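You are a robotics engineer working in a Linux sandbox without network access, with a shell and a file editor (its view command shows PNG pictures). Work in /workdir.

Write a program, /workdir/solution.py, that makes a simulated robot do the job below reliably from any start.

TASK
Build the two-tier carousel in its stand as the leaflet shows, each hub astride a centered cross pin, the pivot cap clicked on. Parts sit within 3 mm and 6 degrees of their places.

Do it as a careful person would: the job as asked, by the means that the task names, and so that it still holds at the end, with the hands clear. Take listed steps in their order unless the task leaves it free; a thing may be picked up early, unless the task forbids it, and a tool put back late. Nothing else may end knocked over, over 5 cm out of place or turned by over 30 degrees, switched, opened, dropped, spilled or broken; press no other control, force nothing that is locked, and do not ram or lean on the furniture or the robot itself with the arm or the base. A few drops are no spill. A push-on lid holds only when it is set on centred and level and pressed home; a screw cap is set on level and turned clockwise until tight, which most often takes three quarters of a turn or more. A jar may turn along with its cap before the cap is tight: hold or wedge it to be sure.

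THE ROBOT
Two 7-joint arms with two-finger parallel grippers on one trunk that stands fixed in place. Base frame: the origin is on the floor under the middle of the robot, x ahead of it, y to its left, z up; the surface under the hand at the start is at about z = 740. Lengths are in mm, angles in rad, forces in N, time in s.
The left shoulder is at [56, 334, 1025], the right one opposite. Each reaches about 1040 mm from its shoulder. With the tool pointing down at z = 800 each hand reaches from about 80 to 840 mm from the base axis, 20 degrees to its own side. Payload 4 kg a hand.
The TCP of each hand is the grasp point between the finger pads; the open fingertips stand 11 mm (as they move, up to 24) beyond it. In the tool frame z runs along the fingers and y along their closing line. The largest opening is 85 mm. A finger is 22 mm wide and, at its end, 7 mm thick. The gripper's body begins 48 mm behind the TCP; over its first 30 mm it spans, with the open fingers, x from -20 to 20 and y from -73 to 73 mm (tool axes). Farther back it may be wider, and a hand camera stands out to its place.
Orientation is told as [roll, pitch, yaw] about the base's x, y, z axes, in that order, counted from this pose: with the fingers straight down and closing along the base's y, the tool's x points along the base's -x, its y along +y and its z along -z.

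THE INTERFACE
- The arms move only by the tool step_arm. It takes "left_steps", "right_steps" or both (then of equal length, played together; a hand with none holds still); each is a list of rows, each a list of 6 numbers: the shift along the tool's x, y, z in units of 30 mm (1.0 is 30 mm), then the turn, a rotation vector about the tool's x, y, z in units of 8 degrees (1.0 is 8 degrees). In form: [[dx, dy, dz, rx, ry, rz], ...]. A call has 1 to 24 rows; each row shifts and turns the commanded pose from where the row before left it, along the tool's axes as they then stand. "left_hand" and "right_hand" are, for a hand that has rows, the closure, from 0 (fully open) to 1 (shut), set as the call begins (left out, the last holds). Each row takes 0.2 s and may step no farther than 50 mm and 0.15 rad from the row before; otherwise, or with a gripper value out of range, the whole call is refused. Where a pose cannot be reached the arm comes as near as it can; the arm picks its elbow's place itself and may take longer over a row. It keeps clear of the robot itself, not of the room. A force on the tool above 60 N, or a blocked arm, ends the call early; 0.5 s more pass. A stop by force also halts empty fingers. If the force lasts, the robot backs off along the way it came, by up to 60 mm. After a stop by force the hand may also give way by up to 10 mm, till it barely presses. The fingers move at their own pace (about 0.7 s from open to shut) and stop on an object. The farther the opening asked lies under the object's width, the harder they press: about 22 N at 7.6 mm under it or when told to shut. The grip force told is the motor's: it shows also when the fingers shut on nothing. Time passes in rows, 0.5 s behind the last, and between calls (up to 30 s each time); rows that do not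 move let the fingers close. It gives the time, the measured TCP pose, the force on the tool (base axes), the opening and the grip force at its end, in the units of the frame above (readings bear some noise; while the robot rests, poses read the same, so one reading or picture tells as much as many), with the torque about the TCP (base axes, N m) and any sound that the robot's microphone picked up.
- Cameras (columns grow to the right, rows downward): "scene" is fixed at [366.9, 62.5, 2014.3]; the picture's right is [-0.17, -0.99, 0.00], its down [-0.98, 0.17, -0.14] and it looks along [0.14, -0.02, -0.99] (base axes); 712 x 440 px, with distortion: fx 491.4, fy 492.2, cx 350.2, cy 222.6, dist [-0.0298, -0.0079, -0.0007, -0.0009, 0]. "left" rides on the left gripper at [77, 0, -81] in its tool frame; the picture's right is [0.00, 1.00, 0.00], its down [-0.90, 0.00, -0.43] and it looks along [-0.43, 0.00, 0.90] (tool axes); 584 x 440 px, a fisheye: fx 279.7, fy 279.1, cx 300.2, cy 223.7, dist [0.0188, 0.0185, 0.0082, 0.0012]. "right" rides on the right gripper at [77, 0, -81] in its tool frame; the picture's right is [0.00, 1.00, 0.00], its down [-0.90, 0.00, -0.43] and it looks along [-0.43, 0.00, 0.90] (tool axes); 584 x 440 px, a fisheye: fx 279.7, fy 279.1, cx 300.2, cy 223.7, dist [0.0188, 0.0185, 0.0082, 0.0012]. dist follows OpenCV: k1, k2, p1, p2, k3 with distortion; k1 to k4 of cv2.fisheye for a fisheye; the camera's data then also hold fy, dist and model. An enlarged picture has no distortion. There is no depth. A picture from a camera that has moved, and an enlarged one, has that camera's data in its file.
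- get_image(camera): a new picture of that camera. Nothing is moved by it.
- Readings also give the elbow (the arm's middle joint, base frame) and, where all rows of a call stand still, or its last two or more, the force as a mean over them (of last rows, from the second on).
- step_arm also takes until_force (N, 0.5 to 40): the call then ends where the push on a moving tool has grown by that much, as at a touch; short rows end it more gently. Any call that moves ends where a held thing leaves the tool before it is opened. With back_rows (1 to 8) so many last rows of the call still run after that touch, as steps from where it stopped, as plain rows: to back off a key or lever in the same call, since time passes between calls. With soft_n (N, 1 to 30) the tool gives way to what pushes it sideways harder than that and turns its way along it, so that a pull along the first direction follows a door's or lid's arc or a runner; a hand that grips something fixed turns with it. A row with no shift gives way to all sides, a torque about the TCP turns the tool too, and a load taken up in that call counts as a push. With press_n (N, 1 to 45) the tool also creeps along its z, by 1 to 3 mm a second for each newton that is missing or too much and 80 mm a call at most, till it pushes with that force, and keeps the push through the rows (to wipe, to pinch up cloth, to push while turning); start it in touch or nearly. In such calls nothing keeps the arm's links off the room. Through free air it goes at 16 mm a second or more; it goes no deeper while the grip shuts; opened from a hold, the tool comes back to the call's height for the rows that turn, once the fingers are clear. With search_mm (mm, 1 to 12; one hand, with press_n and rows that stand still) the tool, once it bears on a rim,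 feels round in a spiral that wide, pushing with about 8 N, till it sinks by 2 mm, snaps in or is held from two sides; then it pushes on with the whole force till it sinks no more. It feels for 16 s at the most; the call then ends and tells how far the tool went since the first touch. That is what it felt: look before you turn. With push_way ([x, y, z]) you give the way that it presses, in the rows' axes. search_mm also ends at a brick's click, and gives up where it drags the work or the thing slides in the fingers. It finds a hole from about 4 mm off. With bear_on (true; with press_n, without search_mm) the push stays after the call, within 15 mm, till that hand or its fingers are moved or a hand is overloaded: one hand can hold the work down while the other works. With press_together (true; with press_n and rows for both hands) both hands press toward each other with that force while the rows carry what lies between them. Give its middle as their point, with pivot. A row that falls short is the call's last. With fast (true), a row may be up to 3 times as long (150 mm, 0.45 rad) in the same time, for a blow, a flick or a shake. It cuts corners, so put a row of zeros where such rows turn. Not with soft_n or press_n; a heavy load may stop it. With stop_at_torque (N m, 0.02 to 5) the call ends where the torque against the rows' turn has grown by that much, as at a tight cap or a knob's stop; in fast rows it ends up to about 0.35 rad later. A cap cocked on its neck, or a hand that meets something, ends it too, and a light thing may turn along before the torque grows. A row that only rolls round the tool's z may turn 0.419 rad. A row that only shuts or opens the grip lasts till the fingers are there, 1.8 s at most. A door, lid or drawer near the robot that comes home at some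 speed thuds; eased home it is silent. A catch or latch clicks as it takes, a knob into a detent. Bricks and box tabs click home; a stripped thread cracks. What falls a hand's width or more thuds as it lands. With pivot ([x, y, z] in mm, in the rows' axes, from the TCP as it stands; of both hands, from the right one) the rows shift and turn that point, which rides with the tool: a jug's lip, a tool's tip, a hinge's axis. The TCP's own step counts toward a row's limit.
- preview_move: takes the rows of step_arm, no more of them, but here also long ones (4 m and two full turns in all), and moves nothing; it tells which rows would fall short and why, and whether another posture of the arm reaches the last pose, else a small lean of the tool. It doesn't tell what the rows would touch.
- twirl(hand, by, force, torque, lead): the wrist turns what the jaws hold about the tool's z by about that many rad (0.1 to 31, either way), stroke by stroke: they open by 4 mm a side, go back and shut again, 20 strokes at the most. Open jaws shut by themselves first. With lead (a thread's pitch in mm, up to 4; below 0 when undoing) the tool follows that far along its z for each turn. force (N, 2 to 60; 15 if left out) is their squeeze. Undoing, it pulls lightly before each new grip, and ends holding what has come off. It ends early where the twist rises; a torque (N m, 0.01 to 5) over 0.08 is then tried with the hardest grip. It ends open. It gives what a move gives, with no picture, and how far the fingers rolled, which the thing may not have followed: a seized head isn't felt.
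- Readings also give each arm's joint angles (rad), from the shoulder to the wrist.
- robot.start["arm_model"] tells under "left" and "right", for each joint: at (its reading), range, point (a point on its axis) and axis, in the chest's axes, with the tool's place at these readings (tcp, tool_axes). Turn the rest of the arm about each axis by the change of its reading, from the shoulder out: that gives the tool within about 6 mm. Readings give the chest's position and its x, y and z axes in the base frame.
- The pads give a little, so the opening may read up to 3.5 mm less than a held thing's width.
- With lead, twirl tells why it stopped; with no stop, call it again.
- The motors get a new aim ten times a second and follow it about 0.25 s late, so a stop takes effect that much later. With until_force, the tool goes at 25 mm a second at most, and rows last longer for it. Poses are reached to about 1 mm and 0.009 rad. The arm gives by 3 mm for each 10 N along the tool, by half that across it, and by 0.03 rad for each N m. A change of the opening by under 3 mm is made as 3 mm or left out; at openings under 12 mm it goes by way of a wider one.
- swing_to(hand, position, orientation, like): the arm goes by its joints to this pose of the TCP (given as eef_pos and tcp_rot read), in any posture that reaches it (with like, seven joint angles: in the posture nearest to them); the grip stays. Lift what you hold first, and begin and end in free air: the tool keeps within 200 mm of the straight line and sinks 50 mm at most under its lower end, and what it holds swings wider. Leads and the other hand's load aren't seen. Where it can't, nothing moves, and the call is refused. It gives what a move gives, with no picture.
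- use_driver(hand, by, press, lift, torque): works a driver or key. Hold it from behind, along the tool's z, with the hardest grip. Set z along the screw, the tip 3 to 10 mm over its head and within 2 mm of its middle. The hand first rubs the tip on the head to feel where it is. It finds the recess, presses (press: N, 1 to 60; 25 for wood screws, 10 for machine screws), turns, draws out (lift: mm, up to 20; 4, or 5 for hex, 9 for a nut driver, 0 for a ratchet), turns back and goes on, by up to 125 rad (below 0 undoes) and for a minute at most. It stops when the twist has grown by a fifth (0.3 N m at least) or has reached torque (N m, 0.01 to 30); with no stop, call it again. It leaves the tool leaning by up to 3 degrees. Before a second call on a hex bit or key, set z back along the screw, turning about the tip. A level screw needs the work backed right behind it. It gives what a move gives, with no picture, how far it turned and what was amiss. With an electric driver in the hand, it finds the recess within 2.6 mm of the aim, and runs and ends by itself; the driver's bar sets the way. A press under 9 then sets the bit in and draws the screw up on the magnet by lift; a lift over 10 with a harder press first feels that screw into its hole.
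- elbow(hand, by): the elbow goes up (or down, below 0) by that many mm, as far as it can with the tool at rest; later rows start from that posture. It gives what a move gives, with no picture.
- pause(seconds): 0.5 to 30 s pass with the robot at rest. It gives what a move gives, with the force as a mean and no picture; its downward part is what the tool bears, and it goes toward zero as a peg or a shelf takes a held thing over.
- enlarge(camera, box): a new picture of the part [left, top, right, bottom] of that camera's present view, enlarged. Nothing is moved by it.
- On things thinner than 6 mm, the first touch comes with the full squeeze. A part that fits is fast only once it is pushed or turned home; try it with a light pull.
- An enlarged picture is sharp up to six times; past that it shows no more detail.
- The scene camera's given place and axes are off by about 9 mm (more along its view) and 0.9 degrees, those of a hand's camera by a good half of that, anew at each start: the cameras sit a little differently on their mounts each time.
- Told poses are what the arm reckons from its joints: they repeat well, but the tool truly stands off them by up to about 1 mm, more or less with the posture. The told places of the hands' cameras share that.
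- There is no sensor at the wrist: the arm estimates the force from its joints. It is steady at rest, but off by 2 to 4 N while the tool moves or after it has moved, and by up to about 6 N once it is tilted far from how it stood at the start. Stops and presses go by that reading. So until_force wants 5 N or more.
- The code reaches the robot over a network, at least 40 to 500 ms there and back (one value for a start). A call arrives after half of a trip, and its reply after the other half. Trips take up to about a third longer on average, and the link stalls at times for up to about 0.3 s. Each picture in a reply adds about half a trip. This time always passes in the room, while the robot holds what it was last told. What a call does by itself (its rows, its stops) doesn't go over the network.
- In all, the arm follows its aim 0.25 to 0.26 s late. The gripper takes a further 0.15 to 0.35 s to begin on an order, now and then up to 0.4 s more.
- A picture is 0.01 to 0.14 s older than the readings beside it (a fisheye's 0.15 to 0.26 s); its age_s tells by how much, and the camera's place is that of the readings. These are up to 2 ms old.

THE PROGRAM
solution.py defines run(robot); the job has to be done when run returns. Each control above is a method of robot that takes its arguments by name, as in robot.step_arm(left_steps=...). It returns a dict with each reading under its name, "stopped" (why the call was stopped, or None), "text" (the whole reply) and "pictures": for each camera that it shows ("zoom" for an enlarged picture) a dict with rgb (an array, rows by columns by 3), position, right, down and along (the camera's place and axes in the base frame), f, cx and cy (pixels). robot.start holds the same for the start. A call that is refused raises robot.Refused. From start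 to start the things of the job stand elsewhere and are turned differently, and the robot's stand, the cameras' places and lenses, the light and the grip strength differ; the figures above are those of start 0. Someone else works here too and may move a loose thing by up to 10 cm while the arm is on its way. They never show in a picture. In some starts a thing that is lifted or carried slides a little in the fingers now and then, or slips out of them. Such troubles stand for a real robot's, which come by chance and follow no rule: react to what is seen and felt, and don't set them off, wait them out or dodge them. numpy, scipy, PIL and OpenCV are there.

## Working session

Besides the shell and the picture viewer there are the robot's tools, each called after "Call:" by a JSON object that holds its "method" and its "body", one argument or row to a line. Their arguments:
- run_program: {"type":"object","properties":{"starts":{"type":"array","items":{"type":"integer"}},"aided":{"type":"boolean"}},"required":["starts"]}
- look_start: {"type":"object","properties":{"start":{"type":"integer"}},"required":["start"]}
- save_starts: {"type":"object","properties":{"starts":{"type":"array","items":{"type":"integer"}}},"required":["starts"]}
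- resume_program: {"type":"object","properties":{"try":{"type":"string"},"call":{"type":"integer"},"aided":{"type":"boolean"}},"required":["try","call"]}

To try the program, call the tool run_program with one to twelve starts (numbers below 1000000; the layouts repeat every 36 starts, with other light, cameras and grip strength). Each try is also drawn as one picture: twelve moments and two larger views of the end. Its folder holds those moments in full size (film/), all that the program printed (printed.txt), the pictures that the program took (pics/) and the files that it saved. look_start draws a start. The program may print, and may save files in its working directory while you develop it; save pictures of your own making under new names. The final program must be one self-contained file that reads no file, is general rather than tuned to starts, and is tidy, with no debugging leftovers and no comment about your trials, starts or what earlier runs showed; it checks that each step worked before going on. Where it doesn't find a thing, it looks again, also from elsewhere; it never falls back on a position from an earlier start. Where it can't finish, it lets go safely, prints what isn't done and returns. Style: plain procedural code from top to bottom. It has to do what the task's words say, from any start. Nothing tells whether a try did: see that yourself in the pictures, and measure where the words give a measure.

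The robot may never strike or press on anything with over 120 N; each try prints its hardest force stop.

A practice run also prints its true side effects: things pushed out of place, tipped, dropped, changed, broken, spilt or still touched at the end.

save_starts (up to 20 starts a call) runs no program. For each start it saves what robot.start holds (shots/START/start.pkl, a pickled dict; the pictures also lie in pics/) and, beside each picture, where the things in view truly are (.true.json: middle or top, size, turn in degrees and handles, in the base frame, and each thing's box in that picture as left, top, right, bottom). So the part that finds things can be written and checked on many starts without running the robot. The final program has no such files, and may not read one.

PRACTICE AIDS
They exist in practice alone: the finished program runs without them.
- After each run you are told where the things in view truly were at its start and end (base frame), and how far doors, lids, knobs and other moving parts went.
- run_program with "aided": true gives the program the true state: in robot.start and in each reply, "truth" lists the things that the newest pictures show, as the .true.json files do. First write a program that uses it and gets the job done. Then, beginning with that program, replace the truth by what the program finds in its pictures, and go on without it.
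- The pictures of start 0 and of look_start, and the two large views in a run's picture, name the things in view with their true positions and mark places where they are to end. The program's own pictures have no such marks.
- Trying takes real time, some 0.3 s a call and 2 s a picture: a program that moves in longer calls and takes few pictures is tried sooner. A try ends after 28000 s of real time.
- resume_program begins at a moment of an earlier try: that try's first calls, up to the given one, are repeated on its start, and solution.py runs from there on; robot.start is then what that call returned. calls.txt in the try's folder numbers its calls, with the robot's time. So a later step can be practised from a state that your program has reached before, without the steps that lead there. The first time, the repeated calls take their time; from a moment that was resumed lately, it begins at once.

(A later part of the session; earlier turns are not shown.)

```bash
cd /workdir; sed -n '/survey took/,$p' runs/011_start0/log.txt | sed 's/ q\[.*\]//' | cut -c1-210
```

```text
survey took 134 mount {'right': array([ 0.63,  3.57, -1.96, -0.38, -0.26, -0.35]), 'left': array([ -4.3 ,   4.2 , -12.67,   0.18,   0.08,  -0.09])}
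    tray 1 [480.61 441.64 740.82] rpy [ -0.03   0.06 149.46]
    tray 2 [ 480.21 -359.    739.7 ] rpy [   0.01   -0.24 -160.3 ]
    socket [530.37  45.15 795.73] rpy [-0.   -0.01 74.16]
    pole [ 816.67 -119.55  781.37] rpy [89.96 -0.01  5.4 ]
    partition 1 [764.55 485.63 771.02] rpy [ 0.   -0.    0.04]
    partition 2 [770.74 449.77 771.04] rpy [ 0.   -0.    0.08]
    partition 3 [765.46 413.88 770.99] rpy [0.02 0.   0.16]
    partition 4 [762.37 377.85 770.98] rpy [-0.03  0.   -0.16]
    partition 5 [764.76 342.2  771.02] rpy [-0.01 -0.    0.13]
    partition 6 [765.71 306.11 771.03] rpy [-0.   -0.    0.09]
    partition 7 [765.85 270.   770.97] rpy [-0.   -0.    0.21]
    partition 8 [765.41 234.1  770.98] rpy [-0.   -0.01  0.11]
    hub 1 [ 730.98 -124.41  759.87] rpy [0.03 0.01 3.13]
    hub 2 [ 734.98 -197.23  759.88] rpy [-0.01 -0.02  4.04]
    collar 1 [ 739.2  -271.03  760.01] rpy [ -0.01  -0.01 148.97]
    collar 2 [ 743.5  -343.93  759.96] rpy [-0.01  0.   34.38]
    pin 1 [ 722.53 -420.15  775.03] rpy [89.99 -0.    5.89]
    pin 2 [ 763.05 -417.59  775.02] rpy [89.99 -0.    6.88]
    cap [ 828.63 -436.01  759.88] rpy [-0.02 -0.   57.3 ]
SNAPSHOT survey call 85
  #86 t166 step_ r n1 {'right_hand': 0.5411764705882354} p[734.5, -295.0, 1034.7] F[-0.1, -1.6, -0.4] M[0.23, -0.05, 0.14] w39.2  
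  #87 t173 swing r n0  p[823.0, -239.1, 848.3] F[2.2, -0.1, 1.0] M[-0.23, 0.2, 0.17] w39.2  
  #88 t175 step_ r n2  p[848.6, -235.3, 859.5] F[0.6, -0.8, 0.7] M[0.03, 0.13, 0.15] w39.2  
  #89 t176 pause r n0  p[848.6, -235.8, 860.0] F[0.6, -0.9, 0.7] M[0.04, 0.14, 0.15] w39.2  
  #91 t179 step_ r n3  p[795.7, -240.6, 835.0] F[-0.4, 0.5, -0.6] M[-0.04, -0.19, -0.1] w39.2  
  #92 t180 pause r n0  p[795.8, -240.7, 835.4] F[-0.4, 0.3, -0.5] M[-0.03, -0.18, -0.08] w39.2  
   fit1 pole v[90, 93] s=0.50 d=[-1.29  0.03 -0.38  0.11  1.25 -2.19] [ 815.95 -119.48  781.04] rpy [90.17  1.23  3.22] 0.1s
  #94 t183 step_ r n1  p[817.9, -240.0, 837.7] F[1.2, 0.8, -2.0] M[0.28, 0.19, 0.14] w39.2  
  #95 t185 step_ r n9 {'until_force': 8} p[818.7, -239.2, 796.1] F[0.7, 0.0, -0.6] M[0.17, 0.08, 0.04] w39.2  
  #96 t186 step_ r n1  p[818.7, -239.2, 792.8] F[1.0, -0.2, 0.2] M[0.18, 0.11, 0.2] w39.2  
  #97 t188 pause r n0  p[818.7, -239.2, 793.1] F[0.8, 0.0, 0.1] M[0.18, 0.1, 0.19] w39.2  
  #98 t189 step_ r n1  p[818.7, -239.2, 792.9] F[0.8, -0.1, 0.1] M[0.18, 0.1, 0.17] w39.2  
  #99 t190 pause r n0  p[818.7, -239.2, 793.0] F[0.7, -0.1, 0.1] M[0.19, 0.08, 0.18] w39.2  
  #100 t191 step_ r n1  p[817.5, -239.3, 792.0] F[1.4, -0.4, 0.4] M[0.28, 0.29, 0.09] w39.2  
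  #101 t192 pause r n0  p[817.5, -239.2, 791.9] F[1.3, -0.4, 0.4] M[0.28, 0.27, 0.08] w39.2  
  #102 t193 step_ r n1  p[817.4, -239.2, 793.0] F[1.1, 0.0, 0.0] M[0.23, 0.17, 0.02] w39.2  
  #103 t195 pause r n0  p[817.4, -239.2, 792.8] F[1.0, 0.0, 0.0] M[0.22, 0.16, 0.01] w39.2  
  #104 t196 step_ r n1  p[818.1, -239.5, 791.8] F[0.3, -0.3, 0.1] M[0.24, 0.12, 0.15] w39.2  
  #105 t197 pause r n0  p[818.2, -239.7, 792.1] F[0.4, -0.2, 0.2] M[0.23, 0.13, 0.16] w39.2  
   fit2 pole v[106] s=0.53 d=[-0.16 -0.22 -0.04  0.03 -0.    0.06] [ 815.77 -119.7   781.01] rpy [90.19  1.22  3.28] 0.1s
  #107 t199 step_ r n1 {'right_hand': 0.8941176470588236} p[818.2, -239.7, 792.0] F[0.4, -0.3, 0.1] M[0.25, 0.13, 0.21] w18.7  
  #108 t202 step_ r n7 {'until_force': 15} p[818.6, -239.1, 816.6] F[0.4, 0.4, -3.1] M[0.3, -0.02, -0.15] w18.7  
  #109 t204 step_ r n4  p[817.8, -238.5, 870.9] F[1.6, 1.1, -2.4] M[0.1, 0.24, 0.03] w18.7  
SNAPSHOT pole_held call 109
  #110 t206 swing r n0  p[733.4, -233.7, 976.6] F[0.3, 0.0, -2.7] M[0.08, -0.02, 0.29] w18.7  
  #111 t211 swing r n0  p[518.2, 43.9, 981.1] F[-1.1, -2.0, -2.8] M[0.2, -0.27, 0.16] w18.7  
  #112 t212 step_ r n2  p[513.8, 73.6, 981.1] F[0.9, -1.8, -3.6] M[0.13, -0.13, 0.45] w18.7  
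  #113 t213 pause r n0  p[514.0, 73.3, 981.6] F[0.8, -2.1, -3.4] M[0.24, -0.14, 0.48] w18.7  
  #115 t215 step_ r n3  p[521.0, 13.4, 981.5] F[0.3, -0.9, -1.7] M[-0.1, -0.1, 0.23] w18.7  
  #116 t216 pause r n0  p[521.3, 13.6, 981.1] F[0.6, -1.2, -2.4] M[0.01, -0.09, 0.26] w18.7  
   fit3 pole INHAND v[114, 117] s=0.61 d=[-0.05  0.04 -0.34  0.08  0.01  0.13] [76.01  0.1  93.17] rpy [-137.38  -16.05  106.78] 0.1s
   fit4 socket v[114, 117] s=0.61 d=[ 0.05  0.64 -0.44 -0.02 -0.01  0.14] [529.77  45.37 795.28] rpy [-0.03 -0.02 74.29] 0.1s
  #118 t218 step_ r n2  p[517.3, 43.9, 970.3] F[1.1, -1.7, -3.7] M[0.31, -0.11, 0.18] w18.7  
  #119 t219 step_ r n1  p[517.7, 44.0, 961.0] F[1.1, -2.4, -3.6] M[0.15, -0.12, 0.49] w18.7  
  #120 t221 pause r n0  p[517.8, 43.8, 960.9] F[1.1, -2.4, -3.6] M[0.15, -0.14, 0.49] w18.7  
  #121 t222 step_ r n1  p[517.9, 43.8, 961.5] F[1.2, -2.6, -3.7] M[0.28, -0.16, 0.58] w18.7  
  #122 t223 pause r n0  p[517.9, 43.8, 961.5] F[1.1, -2.6, -3.8] M[0.28, -0.17, 0.57] w18.7  
  #123 t225 step_ r n7 {'until_force': 7} p[517.7, 43.8, 953.7] F[0.5, -2.0, -3.5] M[0.12, -0.14, 0.42] w18.7  
  #124 t228 step_ r n7 {'until_force': 10} p[517.6, 44.2, 922.8] F[1.0, -2.3, -1.8] M[-0.09, 0.15, 0.3] w18.7  
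  #125 t230 step_ r n6 {'until_force': 7} p[518.0, 43.7, 915.6] F[0.4, -2.1, -1.7] M[0.18, 0.02, 0.44] w18.7  
  #126 t231 step_ r n1 {'right_hand': 0.5411764705882354} p[518.0, 43.7, 915.7] F[0.6, -2.2, -0.4] M[0.17, 0.02, 0.45] w39.2  
  #127 t232 step_ r n2  p[482.7, 39.1, 950.7] F[0.9, -1.7, -1.9] M[0.13, -0.01, 0.25] w39.2  
  #128 t234 step_ r n2  p[478.5, 68.7, 949.7] F[0.7, -1.7, -2.6] M[0.28, -0.28, 0.47] w39.2  
  #129 t235 pause r n0  p[478.5, 68.5, 950.8] F[0.6, -1.8, -2.1] M[0.3, -0.19, 0.5] w39.2  
  #131 t237 step_ r n3  p[486.3, 9.9, 950.6] F[0.0, -1.2, -2.4] M[0.09, -0.2, 0.13] w39.2  
  #132 t238 pause r n0  p[486.4, 9.7, 950.4] F[-0.2, -1.4, -2.1] M[0.06, -0.19, 0.18] w39.2  
   fit5 pole v[130, 133] s=0.67 d=[-0.21  0.18  0.12 -0.46 -0.09  0.23] [529.63  45.15 796.08] rpy [-0.38 -0.09 74.39] 0.1s
RESULT [-0.25  0.07  0.8  -0.01 -0.    0.  ]
SNAPSHOT pole call 133
  #134 t241 step_ r n1 {'right_hand': 0.7411764705882353} p[486.4, 9.6, 950.4] F[-0.2, -1.4, -2.0] M[0.06, -0.18, 0.18] w22.0  
  #135 t244 swing r n0  p[602.7, -341.0, 913.3] F[0.6, -1.9, -2.2] M[-0.09, -0.12, 0.23] w22.0  
  #136 t247 swing r n0  p[721.2, -404.8, 846.9] F[2.0, -1.4, -0.2] M[0.1, 0.14, 0.21] w22.0  
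  #137 t249 step_ r n2  p[750.4, -401.8, 846.3] F[1.5, -2.5, -1.2] M[0.07, 0.08, 0.19] w22.0  
  #138 t250 pause r n0  p[750.4, -401.7, 846.6] F[1.3, -2.3, -1.2] M[0.1, 0.09, 0.26] w22.0  
  #140 t252 step_ r n3  p[691.2, -408.2, 847.6] F[1.5, -2.3, -1.3] M[0.0, -0.07, 0.09] w22.0  
  #141 t253 pause r n0  p[691.0, -408.1, 846.7] F[1.4, -2.4, -0.8] M[0.04, -0.04, 0.13] w22.0  
   fit6 pin v[139, 142] s=0.62 d=[ 0.64 -0.44 -0.81 -0.1  -0.01 -2.65] [ 723.16 -420.58  774.22] rpy [89.89 -0.    3.24] 0.1s
  #143 t255 step_ r n2  p[722.0, -406.1, 835.5] F[2.0, -1.3, 0.1] M[0.06, 0.11, 0.08] w22.0  
  #144 t258 step_ r n9 {'until_force': 8} p[722.2, -406.1, 793.6] F[2.5, -0.5, -1.3] M[-0.09, 0.28, -0.03] w22.0  
  #145 t259 step_ r n1  p[722.1, -405.9, 790.6] F[2.3, -0.8, -0.6] M[0.12, 0.19, 0.11] w22.0  
  #146 t260 pause r n0  p[722.3, -405.9, 790.9] F[2.2, -0.9, -0.6] M[0.13, 0.18, 0.13] w22.0  
   fit7 pin v[147] s=0.68 d=[-0.04 -0.09  0.27  0.01  0.   -0.02] [ 723.12 -420.67  774.5 ] rpy [89.91 -0.    3.22] 0.1s
  #148 t262 step_ r n1 {'right_hand': 1.0} p[722.2, -405.9, 790.7] F[2.2, -0.8, -0.6] M[0.12, 0.17, 0.13] w5.9  
  #149 t264 step_ r n7 {'until_force': 15} p[722.0, -406.1, 815.9] F[1.9, -1.7, -1.8] M[0.12, 0.21, 0.09] w5.9  
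  #150 t266 step_ r n4  p[722.5, -406.2, 870.7] F[0.8, -1.5, -0.4] M[0.12, -0.04, 0.16] w5.9  
SNAPSHOT pin1_held call 150
  #151 t271 swing r n0  p[503.1, -255.9, 862.9] F[0.2, 0.0, 0.2] M[0.24, -0.15, 0.13] w5.9  
  #152 t279 swing r n0  p[508.1, -31.0, 851.3] F[-0.1, 0.6, -1.3] M[0.28, 0.11, 0.05] w5.9  
  #153 t280 step_ r n2  p[478.9, -23.3, 850.9] F[2.0, 0.3, -0.7] M[0.15, 0.01, 0.26] w5.9  
  #154 t281 pause r n0  p[478.9, -23.2, 850.5] F[2.2, 0.2, -0.7] M[0.15, 0.0, 0.29] w5.9  
  #156 t283 step_ r n3  p[536.7, -39.1, 850.6] F[0.3, 0.1, -0.1] M[-0.05, 0.07, -0.09] w5.9  
  #157 t284 pause r n0  p[536.7, -39.1, 851.5] F[0.2, 0.3, -0.3] M[0.05, 0.03, -0.12] w5.9  
   fit8 pin INHAND v[155, 158] s=0.68 d=[-0.15  0.14 -0.45  0.04 -0.64  0.07] [-0.22  0.14 21.64] rpy [-48.64  -0.04  90.07] 0.1s
   fit9 pole v[155, 158] s=0.42 d=[ 0.08 -0.02 -0.1   0.01 -0.01  0.  ] [529.67  45.22 795.98] rpy [-0.38 -0.1  74.39] 0.1s
  #159 t286 step_ r n2  p[510.4, -21.0, 851.1] F[-0.4, -0.6, -0.1] M[0.2, -0.19, 0.0] w5.9  
  #160 t287 step_ r n1  p[512.9, -11.7, 850.7] F[1.1, 1.2, -0.2] M[-0.01, 0.13, 0.06] w5.9  
  #161 t289 pause r n0  p[513.0, -12.1, 850.9] F[1.0, 1.2, -0.1] M[-0.02, 0.12, 0.06] w5.9  
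  #162 t290 step_ r n1  p[513.9, -12.5, 850.8] F[0.5, 1.5, -0.7] M[-0.06, 0.09, 0.13] w5.9  
  #163 t291 pause r n0  p[513.9, -12.5, 850.9] F[0.4, 1.5, -0.5] M[-0.08, 0.08, 0.11] w5.9  
  #164 t292 step_ r n1  p[513.8, -12.5, 850.8] F[0.4, 1.5, -0.6] M[-0.08, 0.09, 0.12] w5.9  
  #165 t293 pause r n0  p[513.9, -12.5, 850.8] F[0.2, 1.5, -0.5] M[-0.07, 0.07, 0.1] w5.9  
  #166 t294 step_ r n1  p[513.0, -11.1, 850.6] F[0.0, 1.5, -0.5] M[-0.12, 0.08, 0.06] w5.9  
  #167 t296 pause r n0  p[513.2, -11.3, 850.6] F[0.1, 1.4, -0.5] M[-0.11, 0.09, 0.07] w5.9  
  #168 t297 step_ r n1  p[513.2, -12.4, 850.7] F[0.2, 1.3, -0.6] M[-0.1, 0.08, 0.07] w5.9  
  #169 t299 step_ r n7 {'until_force': 7} p[515.3, -4.8, 851.6] F[0.4, -0.3, -1.5] M[0.29, -0.22, 0.28] w5.9  
  #170 t300 step_ r n2 {'until_force': 10} p[518.3, 3.6, 851.4] F[0.4, -0.8, -1.3] M[0.31, 0.06, 0.04] w5.9  
  #171 t302 step_ r n6 {'until_force': 7} p[519.9, 10.5, 851.2] F[1.0, -1.0, -1.5] M[0.26, -0.07, 0.23] w5.9  
  #172 t304 step_ r n1 {'right_hand': 0.7411764705882353} p[519.9, 10.3, 851.2] F[1.0, -1.0, -1.3] M[0.27, -0.06, 0.23] w22.0  
  #173 t305 step_ r n2  p[510.4, -21.6, 889.3] F[2.0, 0.8, -0.8] M[0.07, 0.16, 0.21] w22.0  
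  #174 t306 step_ r n2  p[481.7, -12.9, 888.5] F[0.8, 0.3, -2.9] M[0.49, 0.09, 0.14] w22.0  
  #175 t308 pause r n0  p[482.1, -12.9, 888.4] F[0.8, 0.3, -3.1] M[0.49, 0.09, 0.12] w22.0  
  #177 t310 step_ r n3  p[540.1, -29.4, 889.2] F[0.8, 0.8, 1.1] M[-0.12, 0.21, 0.14] w22.0  
  #178 t311 pause r n0  p[539.8, -29.2, 889.5] F[0.8, 0.9, 0.9] M[-0.11, 0.21, 0.15] w22.0  
   fit10 pin v[176, 179] s=0.53 d=[ 0.08 -1.76 -0.45 -1.18  0.11 -0.  ] [523.55  24.11 833.4 ] rpy [ 88.59   0.28 164.48] 0.1s
RESULT [ -0.04  -1.54 -21.92  -0.02   0.     0.  ]
SNAPSHOT pin1 call 179
```

```bash
cd /workdir && for s in 8 11 2; do echo == $s; sed -n '/survey took/,/SNAPSHOT survey/p' runs/011_start$s/log.txt | cut -c1-150;  grep -E "fit|RESULT" runs/011_start$s/log.txt | cut -c1-170; done
```

```text
== 8
survey took 133 mount {'right': array([-3.88, -0.43, -1.75, -0.55,  0.28, -0.04]), 'left': array([ 2.35,  0.08, -1.17,  0.15,  0.6 ,  0.08])}
    tray 1 [342.49 200.31 740.29] rpy [  0.07  -0.05 100.33]
    tray 2 [ 354.37 -419.4   740.4 ] rpy [ 0.12  0.05 87.06]
    socket [ 333.55 -160.14  795.91] rpy [-0. -0. 95.]
    pole [ 660.81 -323.42  781.28] rpy [90.06  0.01 -1.81]
    partition 1 [620.81 286.1  770.71] rpy [ -0.01   0.02 177.96]
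    partition 2 [619.61 249.93 771.01] rpy [-0.01  0.01 -1.81]
    partition 3 [618.37 214.04 770.98] rpy [ -0.     0.   178.11]
    partition 4 [617.97 177.91 770.97] rpy [ -0.03   0.   177.84]
    partition 5 [616.63 142.19 770.94] rpy [ -0.    -0.   178.08]
    partition 6 [614.83 106.21 770.94] rpy [  0.     0.   178.04]
    partition 7 [613.53  70.18 770.88] rpy [  0.01   0.01 178.03]
    partition 8 [612.63  34.19 770.84] rpy [  0.01   0.01 178.1 ]
    hub 1 [ 576.28 -321.02  760.05] rpy [ 0.01 -0.01 -0.89]
    hub 2 [ 573.92 -393.99  760.05] rpy [ 0.01 -0.   -1.46]
    collar 1 [ 571.05 -467.71  760.04] rpy [  0.01  -0.03 137.51]
    collar 2 [ 568.82 -540.8   760.01] rpy [  0.02  -0.01 137.51]
    pin 1 [ 540.35 -615.3   774.88] rpy [ 90.02   0.   178.56]
    pin 2 [ 581.49 -616.51  774.94] rpy [ 90.     0.   178.04]
    cap [ 645.76 -640.07  760.  ] rpy [ 0.01  0.04 91.67]
SNAPSHOT survey call 85
   fit1 pole v[90, 93] s=0.55 d=[-0.18 -0.69  0.49  0.14  0.53 -0.09] [ 660.65 -324.11  781.8 ] rpy [90.18  0.54 -1.9 ] 0.1s
   fit2 pole v[102] s=0.49 d=[-0.12 -0.13  0.14  0.03 -0.01  0.01] [ 660.53 -324.24  781.96] rpy [90.21  0.54 -1.89] 0.1s
   fit3 pole INHAND v[110, 113] s=0.59 d=[ 0.01 -0.02  0.73  0.07  0.24 -0.12] [76.3  -0.28 93.96] rpy [-134.79   -0.07   89.88] 0.1s
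   fit4 socket v[110, 113] s=0.59 d=[ 0.45  0.17 -0.29 -0.    0.03 -0.21] [ 333.34 -159.71  795.61] rpy [-0.    0.02 94.79] 0.1s
   fit5 pole v[131, 134] s=0.57 d=[ 0.04  0.52  0.22 -0.06 -0.09  0.06] [ 333.38 -160.24  796.15] rpy [0.06 0.05 4.9 ] 0.1s
RESULT [-0.01 -0.54  0.54  0.    0.    0.  ]
   fit6 pin v[140, 143] s=0.61 d=[ 0.93  0.46  0.47  0.   -0.   -0.4 ] [ 541.28 -614.84  775.35] rpy [ 90.02   0.   178.16] 0.1s
   fit7 pin v[148] s=0.64 d=[-0.28  0.12 -0.18 -0.01  0.    0.01] [ 541.01 -614.72  775.17] rpy [ 90.02  -0.   178.17] 0.1s
   fit8 pin INHAND v[156, 159] s=0.64 d=[ 0.05 -0.09  0.01  0.01  0.18 -0.01] [ 0.68 -0.09 22.39] rpy [-132.18    0.01  -90.01] 0.1s
   fit9 pole v[156, 159] s=0.43 d=[-0.06  0.36 -0.14 -0.    0.   -0.08] [ 333.29 -159.89  796.01] rpy [0.05 0.05 4.82] 0.1s
   fit10 pin v[174, 177] s=0.60 d=[ 0.05 -1.2  -0.41  1.08 -0.11 -0.  ] [ 354.65 -157.68  834.13] rpy [ 91.11 -40.19  94.59] 0.1s
RESULT [-0.22 -0.94 21.43  0.02 -0.    0.  ]
== 11
survey took 132 mount {'right': array([  1.39,   2.68, -10.28,   0.33,   0.1 ,  -0.15]), 'left': array([ 1.92, -0.15,  6.66,  0.2 , -0.02, -0.34])}
    tray 1 [415.06 324.17 740.57] rpy [  0.14  -0.06 109.79]
    tray 2 [ 443.92 -403.26  739.82] rpy [  0.07   0.11 110.58]
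    socket [477.25 -11.49 795.91] rpy [  0.01  -0.05 161.46]
    pole [ 791.14 -202.45  781.35] rpy [90.   -0.03 -1.29]
    partition 1 [746.48 383.03 770.85] rpy [  0.03  -0.   172.53]
    partition 2 [742.26 347.49 770.94] rpy [ -0.    -0.   172.59]
    partition 3 [736.26 311.9  771.01] rpy [ -0.    -0.01 172.62]
    partition 4 [733.   275.96 770.95] rpy [ -0.    -0.   172.58]
    partition 5 [728.35 240.53 770.89] rpy [  0.     0.   172.63]
    partition 6 [724.19 204.76 771.  ] rpy [ -0.01  -0.   172.54]
    partition 7 [719.99 168.94 770.98] rpy [ -0.01  -0.   172.57]
    partition 8 [714.92 133.5  771.02] rpy [  0.     0.   172.59]
    hub 1 [ 706.31 -199.93  759.95] rpy [ 0.01 -0.   -1.82]
    hub 2 [ 704.27 -272.85  759.82] rpy [ 0.04  0.02 -2.4 ]
    collar 1 [ 702.33 -346.9   760.09] rpy [ -0.02  -0.   137.51]
    collar 2 [ 700.41 -419.95  760.07] rpy [-0.   -0.   45.84]
    pin 1 [ 673.14 -494.3   775.09] rpy [89.99 -0.   -0.42]
    pin 2 [ 718.56 -493.87  774.95] rpy [ 89.99  -0.   179.1 ]
    cap [ 777.74 -518.92  760.01] rpy [ -0.     0.01 148.97]
SNAPSHOT survey call 85
   fit1 pole v[90, 93] s=0.57 d=[-0.14 -0.53  0.65 -0.06 -0.27 -0.2 ] [ 791.05 -202.97  781.98] rpy [89.94 -0.3  -1.48] 0.2s
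   fit2 pole v[100] s=0.52 d=[ 0.12 -0.1  -0.05  0.04  0.   -0.05] [ 791.18 -203.07  781.94] rpy [89.98 -0.3  -1.53] 0.1s
   fit3 pole INHAND v[108, 111] s=0.70 d=[-0.24  0.19  0.42  0.09  0.24 -0.28] [75.34 -0.31 94.08] rpy [-135.37   -8.2    97.85] 0.1s
   fit4 socket v[108, 111] s=0.60 d=[ 0.59  0.06 -0.11 -0.    0.05 -0.43] [476.67 -11.36 795.8 ] rpy [  0.     0.   161.03] 0.1s
   fit5 pole v[129, 132] s=0.67 d=[-0.28  0.86 -0.52 -0.09 -0.01  0.46] [476.7  -11.52 796.34] rpy [-0.07 -0.03 71.5 ] 0.1s
RESULT [-0.15 -0.08  0.54 -0.   -0.    0.01]
   fit6 pin v[138, 141] s=0.64 d=[ 0.26 -0.02  0.3   0.03 -0.   -1.03] [ 673.4  -494.32  775.39] rpy [90.03  0.   -1.45] 0.1s
   fit7 pin v[146] s=0.70 d=[ 0.07  0.07 -0.11  0.02 -0.   -0.03] [ 673.47 -494.25  775.29] rpy [90.04  0.   -1.48] 0.0s
   fit8 pin INHAND v[154, 157] s=0.55 d=[ 0.01 -0.03 -0.05 -0.01 -0.1  -0.02] [ 0.37 -0.03 23.03] rpy [-48.1    0.01  89.98] 0.1s
   fit9 pole v[154, 157] s=0.53 d=[ 0.2  -0.51  0.08  0.11  0.03  0.  ] [477.24 -11.5  796.42] rpy [ 0.03 -0.   71.5 ] 0.1s
   fit10 pin v[175, 178] s=0.56 d=[-0.44 -1.78 -0.59 -1.31  0.02  0.  ] [468.97 -32.67 833.78] rpy [ 88.8  -39.93 161.48] 0.1s
RESULT [ -0.17  -2.   -22.71  -0.02  -0.    -0.  ]
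== 2
survey took 120 mount {'right': array([ 0.27,  1.54,  7.72, -0.34, -0.4 , -0.15]), 'left': array([  3.69,   4.66, -12.54,   0.04,  -0.1 ,   0.18])}
    tray 1 [335.37 274.47 740.04] rpy [  -0.09   -0.06 -144.8 ]
    tray 2 [ 339.96 -407.8   740.15] rpy [  0.05  -0.08 178.92]
    socket [365.23 -95.01 795.99] rpy [ -0.01  -0.   138.65]
    pole [ 681.86 -258.09  781.13] rpy [90.02  0.   -5.14]
    partition 1 [615.   336.5  770.66] rpy [ 0.01 -0.02 -0.14]
    partition 2 [614.81 300.49 770.84] rpy [-0.01  0.02  0.05]
    partition 3 [615.03 264.25 770.91] rpy [-0.01  0.    0.05]
    partition 4 [615.1  228.18 770.93] rpy [ 0.01 -0.   -0.08]
    partition 5 [615.53 192.47 770.89] rpy [-0.02  0.    0.32]
    partition 6 [615.54 156.45 770.82] rpy [-0.   -0.01 -0.03]
    partition 7 [615.02 120.6  770.88] rpy [-0.02 -0.01  0.1 ]
    partition 8 [615.16  84.67 770.85] rpy [-0.01  0.    0.03]
    hub 1 [ 597.55 -250.23  759.8 ] rpy [ 0.03  0.02 -4.52]
    hub 2 [ 591.01 -323.33  759.99] rpy [-0.   -0.01 -5.18]
    collar 1 [ 583.92 -396.65  760.05] rpy [  0.    -0.03 137.51]
    collar 2 [ 577.53 -469.43  760.01] rpy [ -0.    -0.02 148.97]
    pin 1 [ 545.67 -541.54  775.01] rpy [ 89.99  -0.   175.81]
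    pin 2 [ 585.77 -545.92  774.99] rpy [ 90.    -0.   175.14]
    cap [ 648.32 -572.97  760.03] rpy [  0.02   0.   171.89]
SNAPSHOT survey call 85
   fit1 pole v[90, 93] s=0.51 d=[-0.19  0.01 -0.05  0.24  0.58 -0.19] [ 681.72 -258.08  781.13] rpy [90.2   0.61 -5.33] 0.1s
   fit2 pole v[98] s=0.58 d=[-0.01 -0.14  0.15  0.01 -0.01  0.11] [ 681.67 -258.22  781.28] rpy [90.22  0.6  -5.22] 0.1s
   fit3 pole INHAND v[106, 109] s=0.54 d=[ 0.12 -0.03 -0.65  0.05 -0.03 -0.07] [75.27 -0.19 92.71] rpy [-135.05   -0.05   89.93] 0.1s
   fit4 socket v[106, 109] s=0.57 d=[-0.48  0.41 -1.22  0.01  0.02  0.48] [365.32 -95.64 794.76] rpy [ -0.     0.02 139.13] 0.1s
   fit5 pole v[127, 130] s=0.65 d=[-0.03  0.08 -0.4  -0.3  -0.24  0.25] [364.95 -95.43 796.01] rpy [-0.27 -0.12 49.43] 0.1s
RESULT [-0.09  0.41  1.25 -0.   -0.    0.01]
   fit6 pin v[137, 140] s=0.61 d=[-0.33 -0.02  0.02  0.02 -0.   -0.93] [ 545.34 -541.56  775.03] rpy [ 89.97  -0.   174.88] 0.1s
   fit7 pin v[147] s=0.66 d=[-0.17  0.08 -0.06  0.01 -0.   -0.01] [ 545.17 -541.48  774.97] rpy [ 89.96  -0.   174.88] 0.0s
   fit8 pin INHAND v[154, 157] s=0.65 d=[-0.06 -0.05  0.12 -0.03 -0.03 -0.04] [ 0.14 -0.04 23.11] rpy [-131.97   -0.03  -90.04] 0.1s
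   fit9 pole v[154, 157] s=0.42 d=[ 0.73  0.15 -0.55  0.07 -0.02 -0.51] [365.31 -94.78 795.46] rpy [-0.2  -0.14 48.92] 0.1s
   fit10 pin v[175, 178] s=0.52 d=[-0.03 -1.24  0.65  1.28  0.02 -0.  ] [379.64 -78.72 834.04] rpy [ 90.92  20.28 138.89] 0.1s
RESULT [-0.2  -0.58 21.63  0.02  0.   -0.  ]
```

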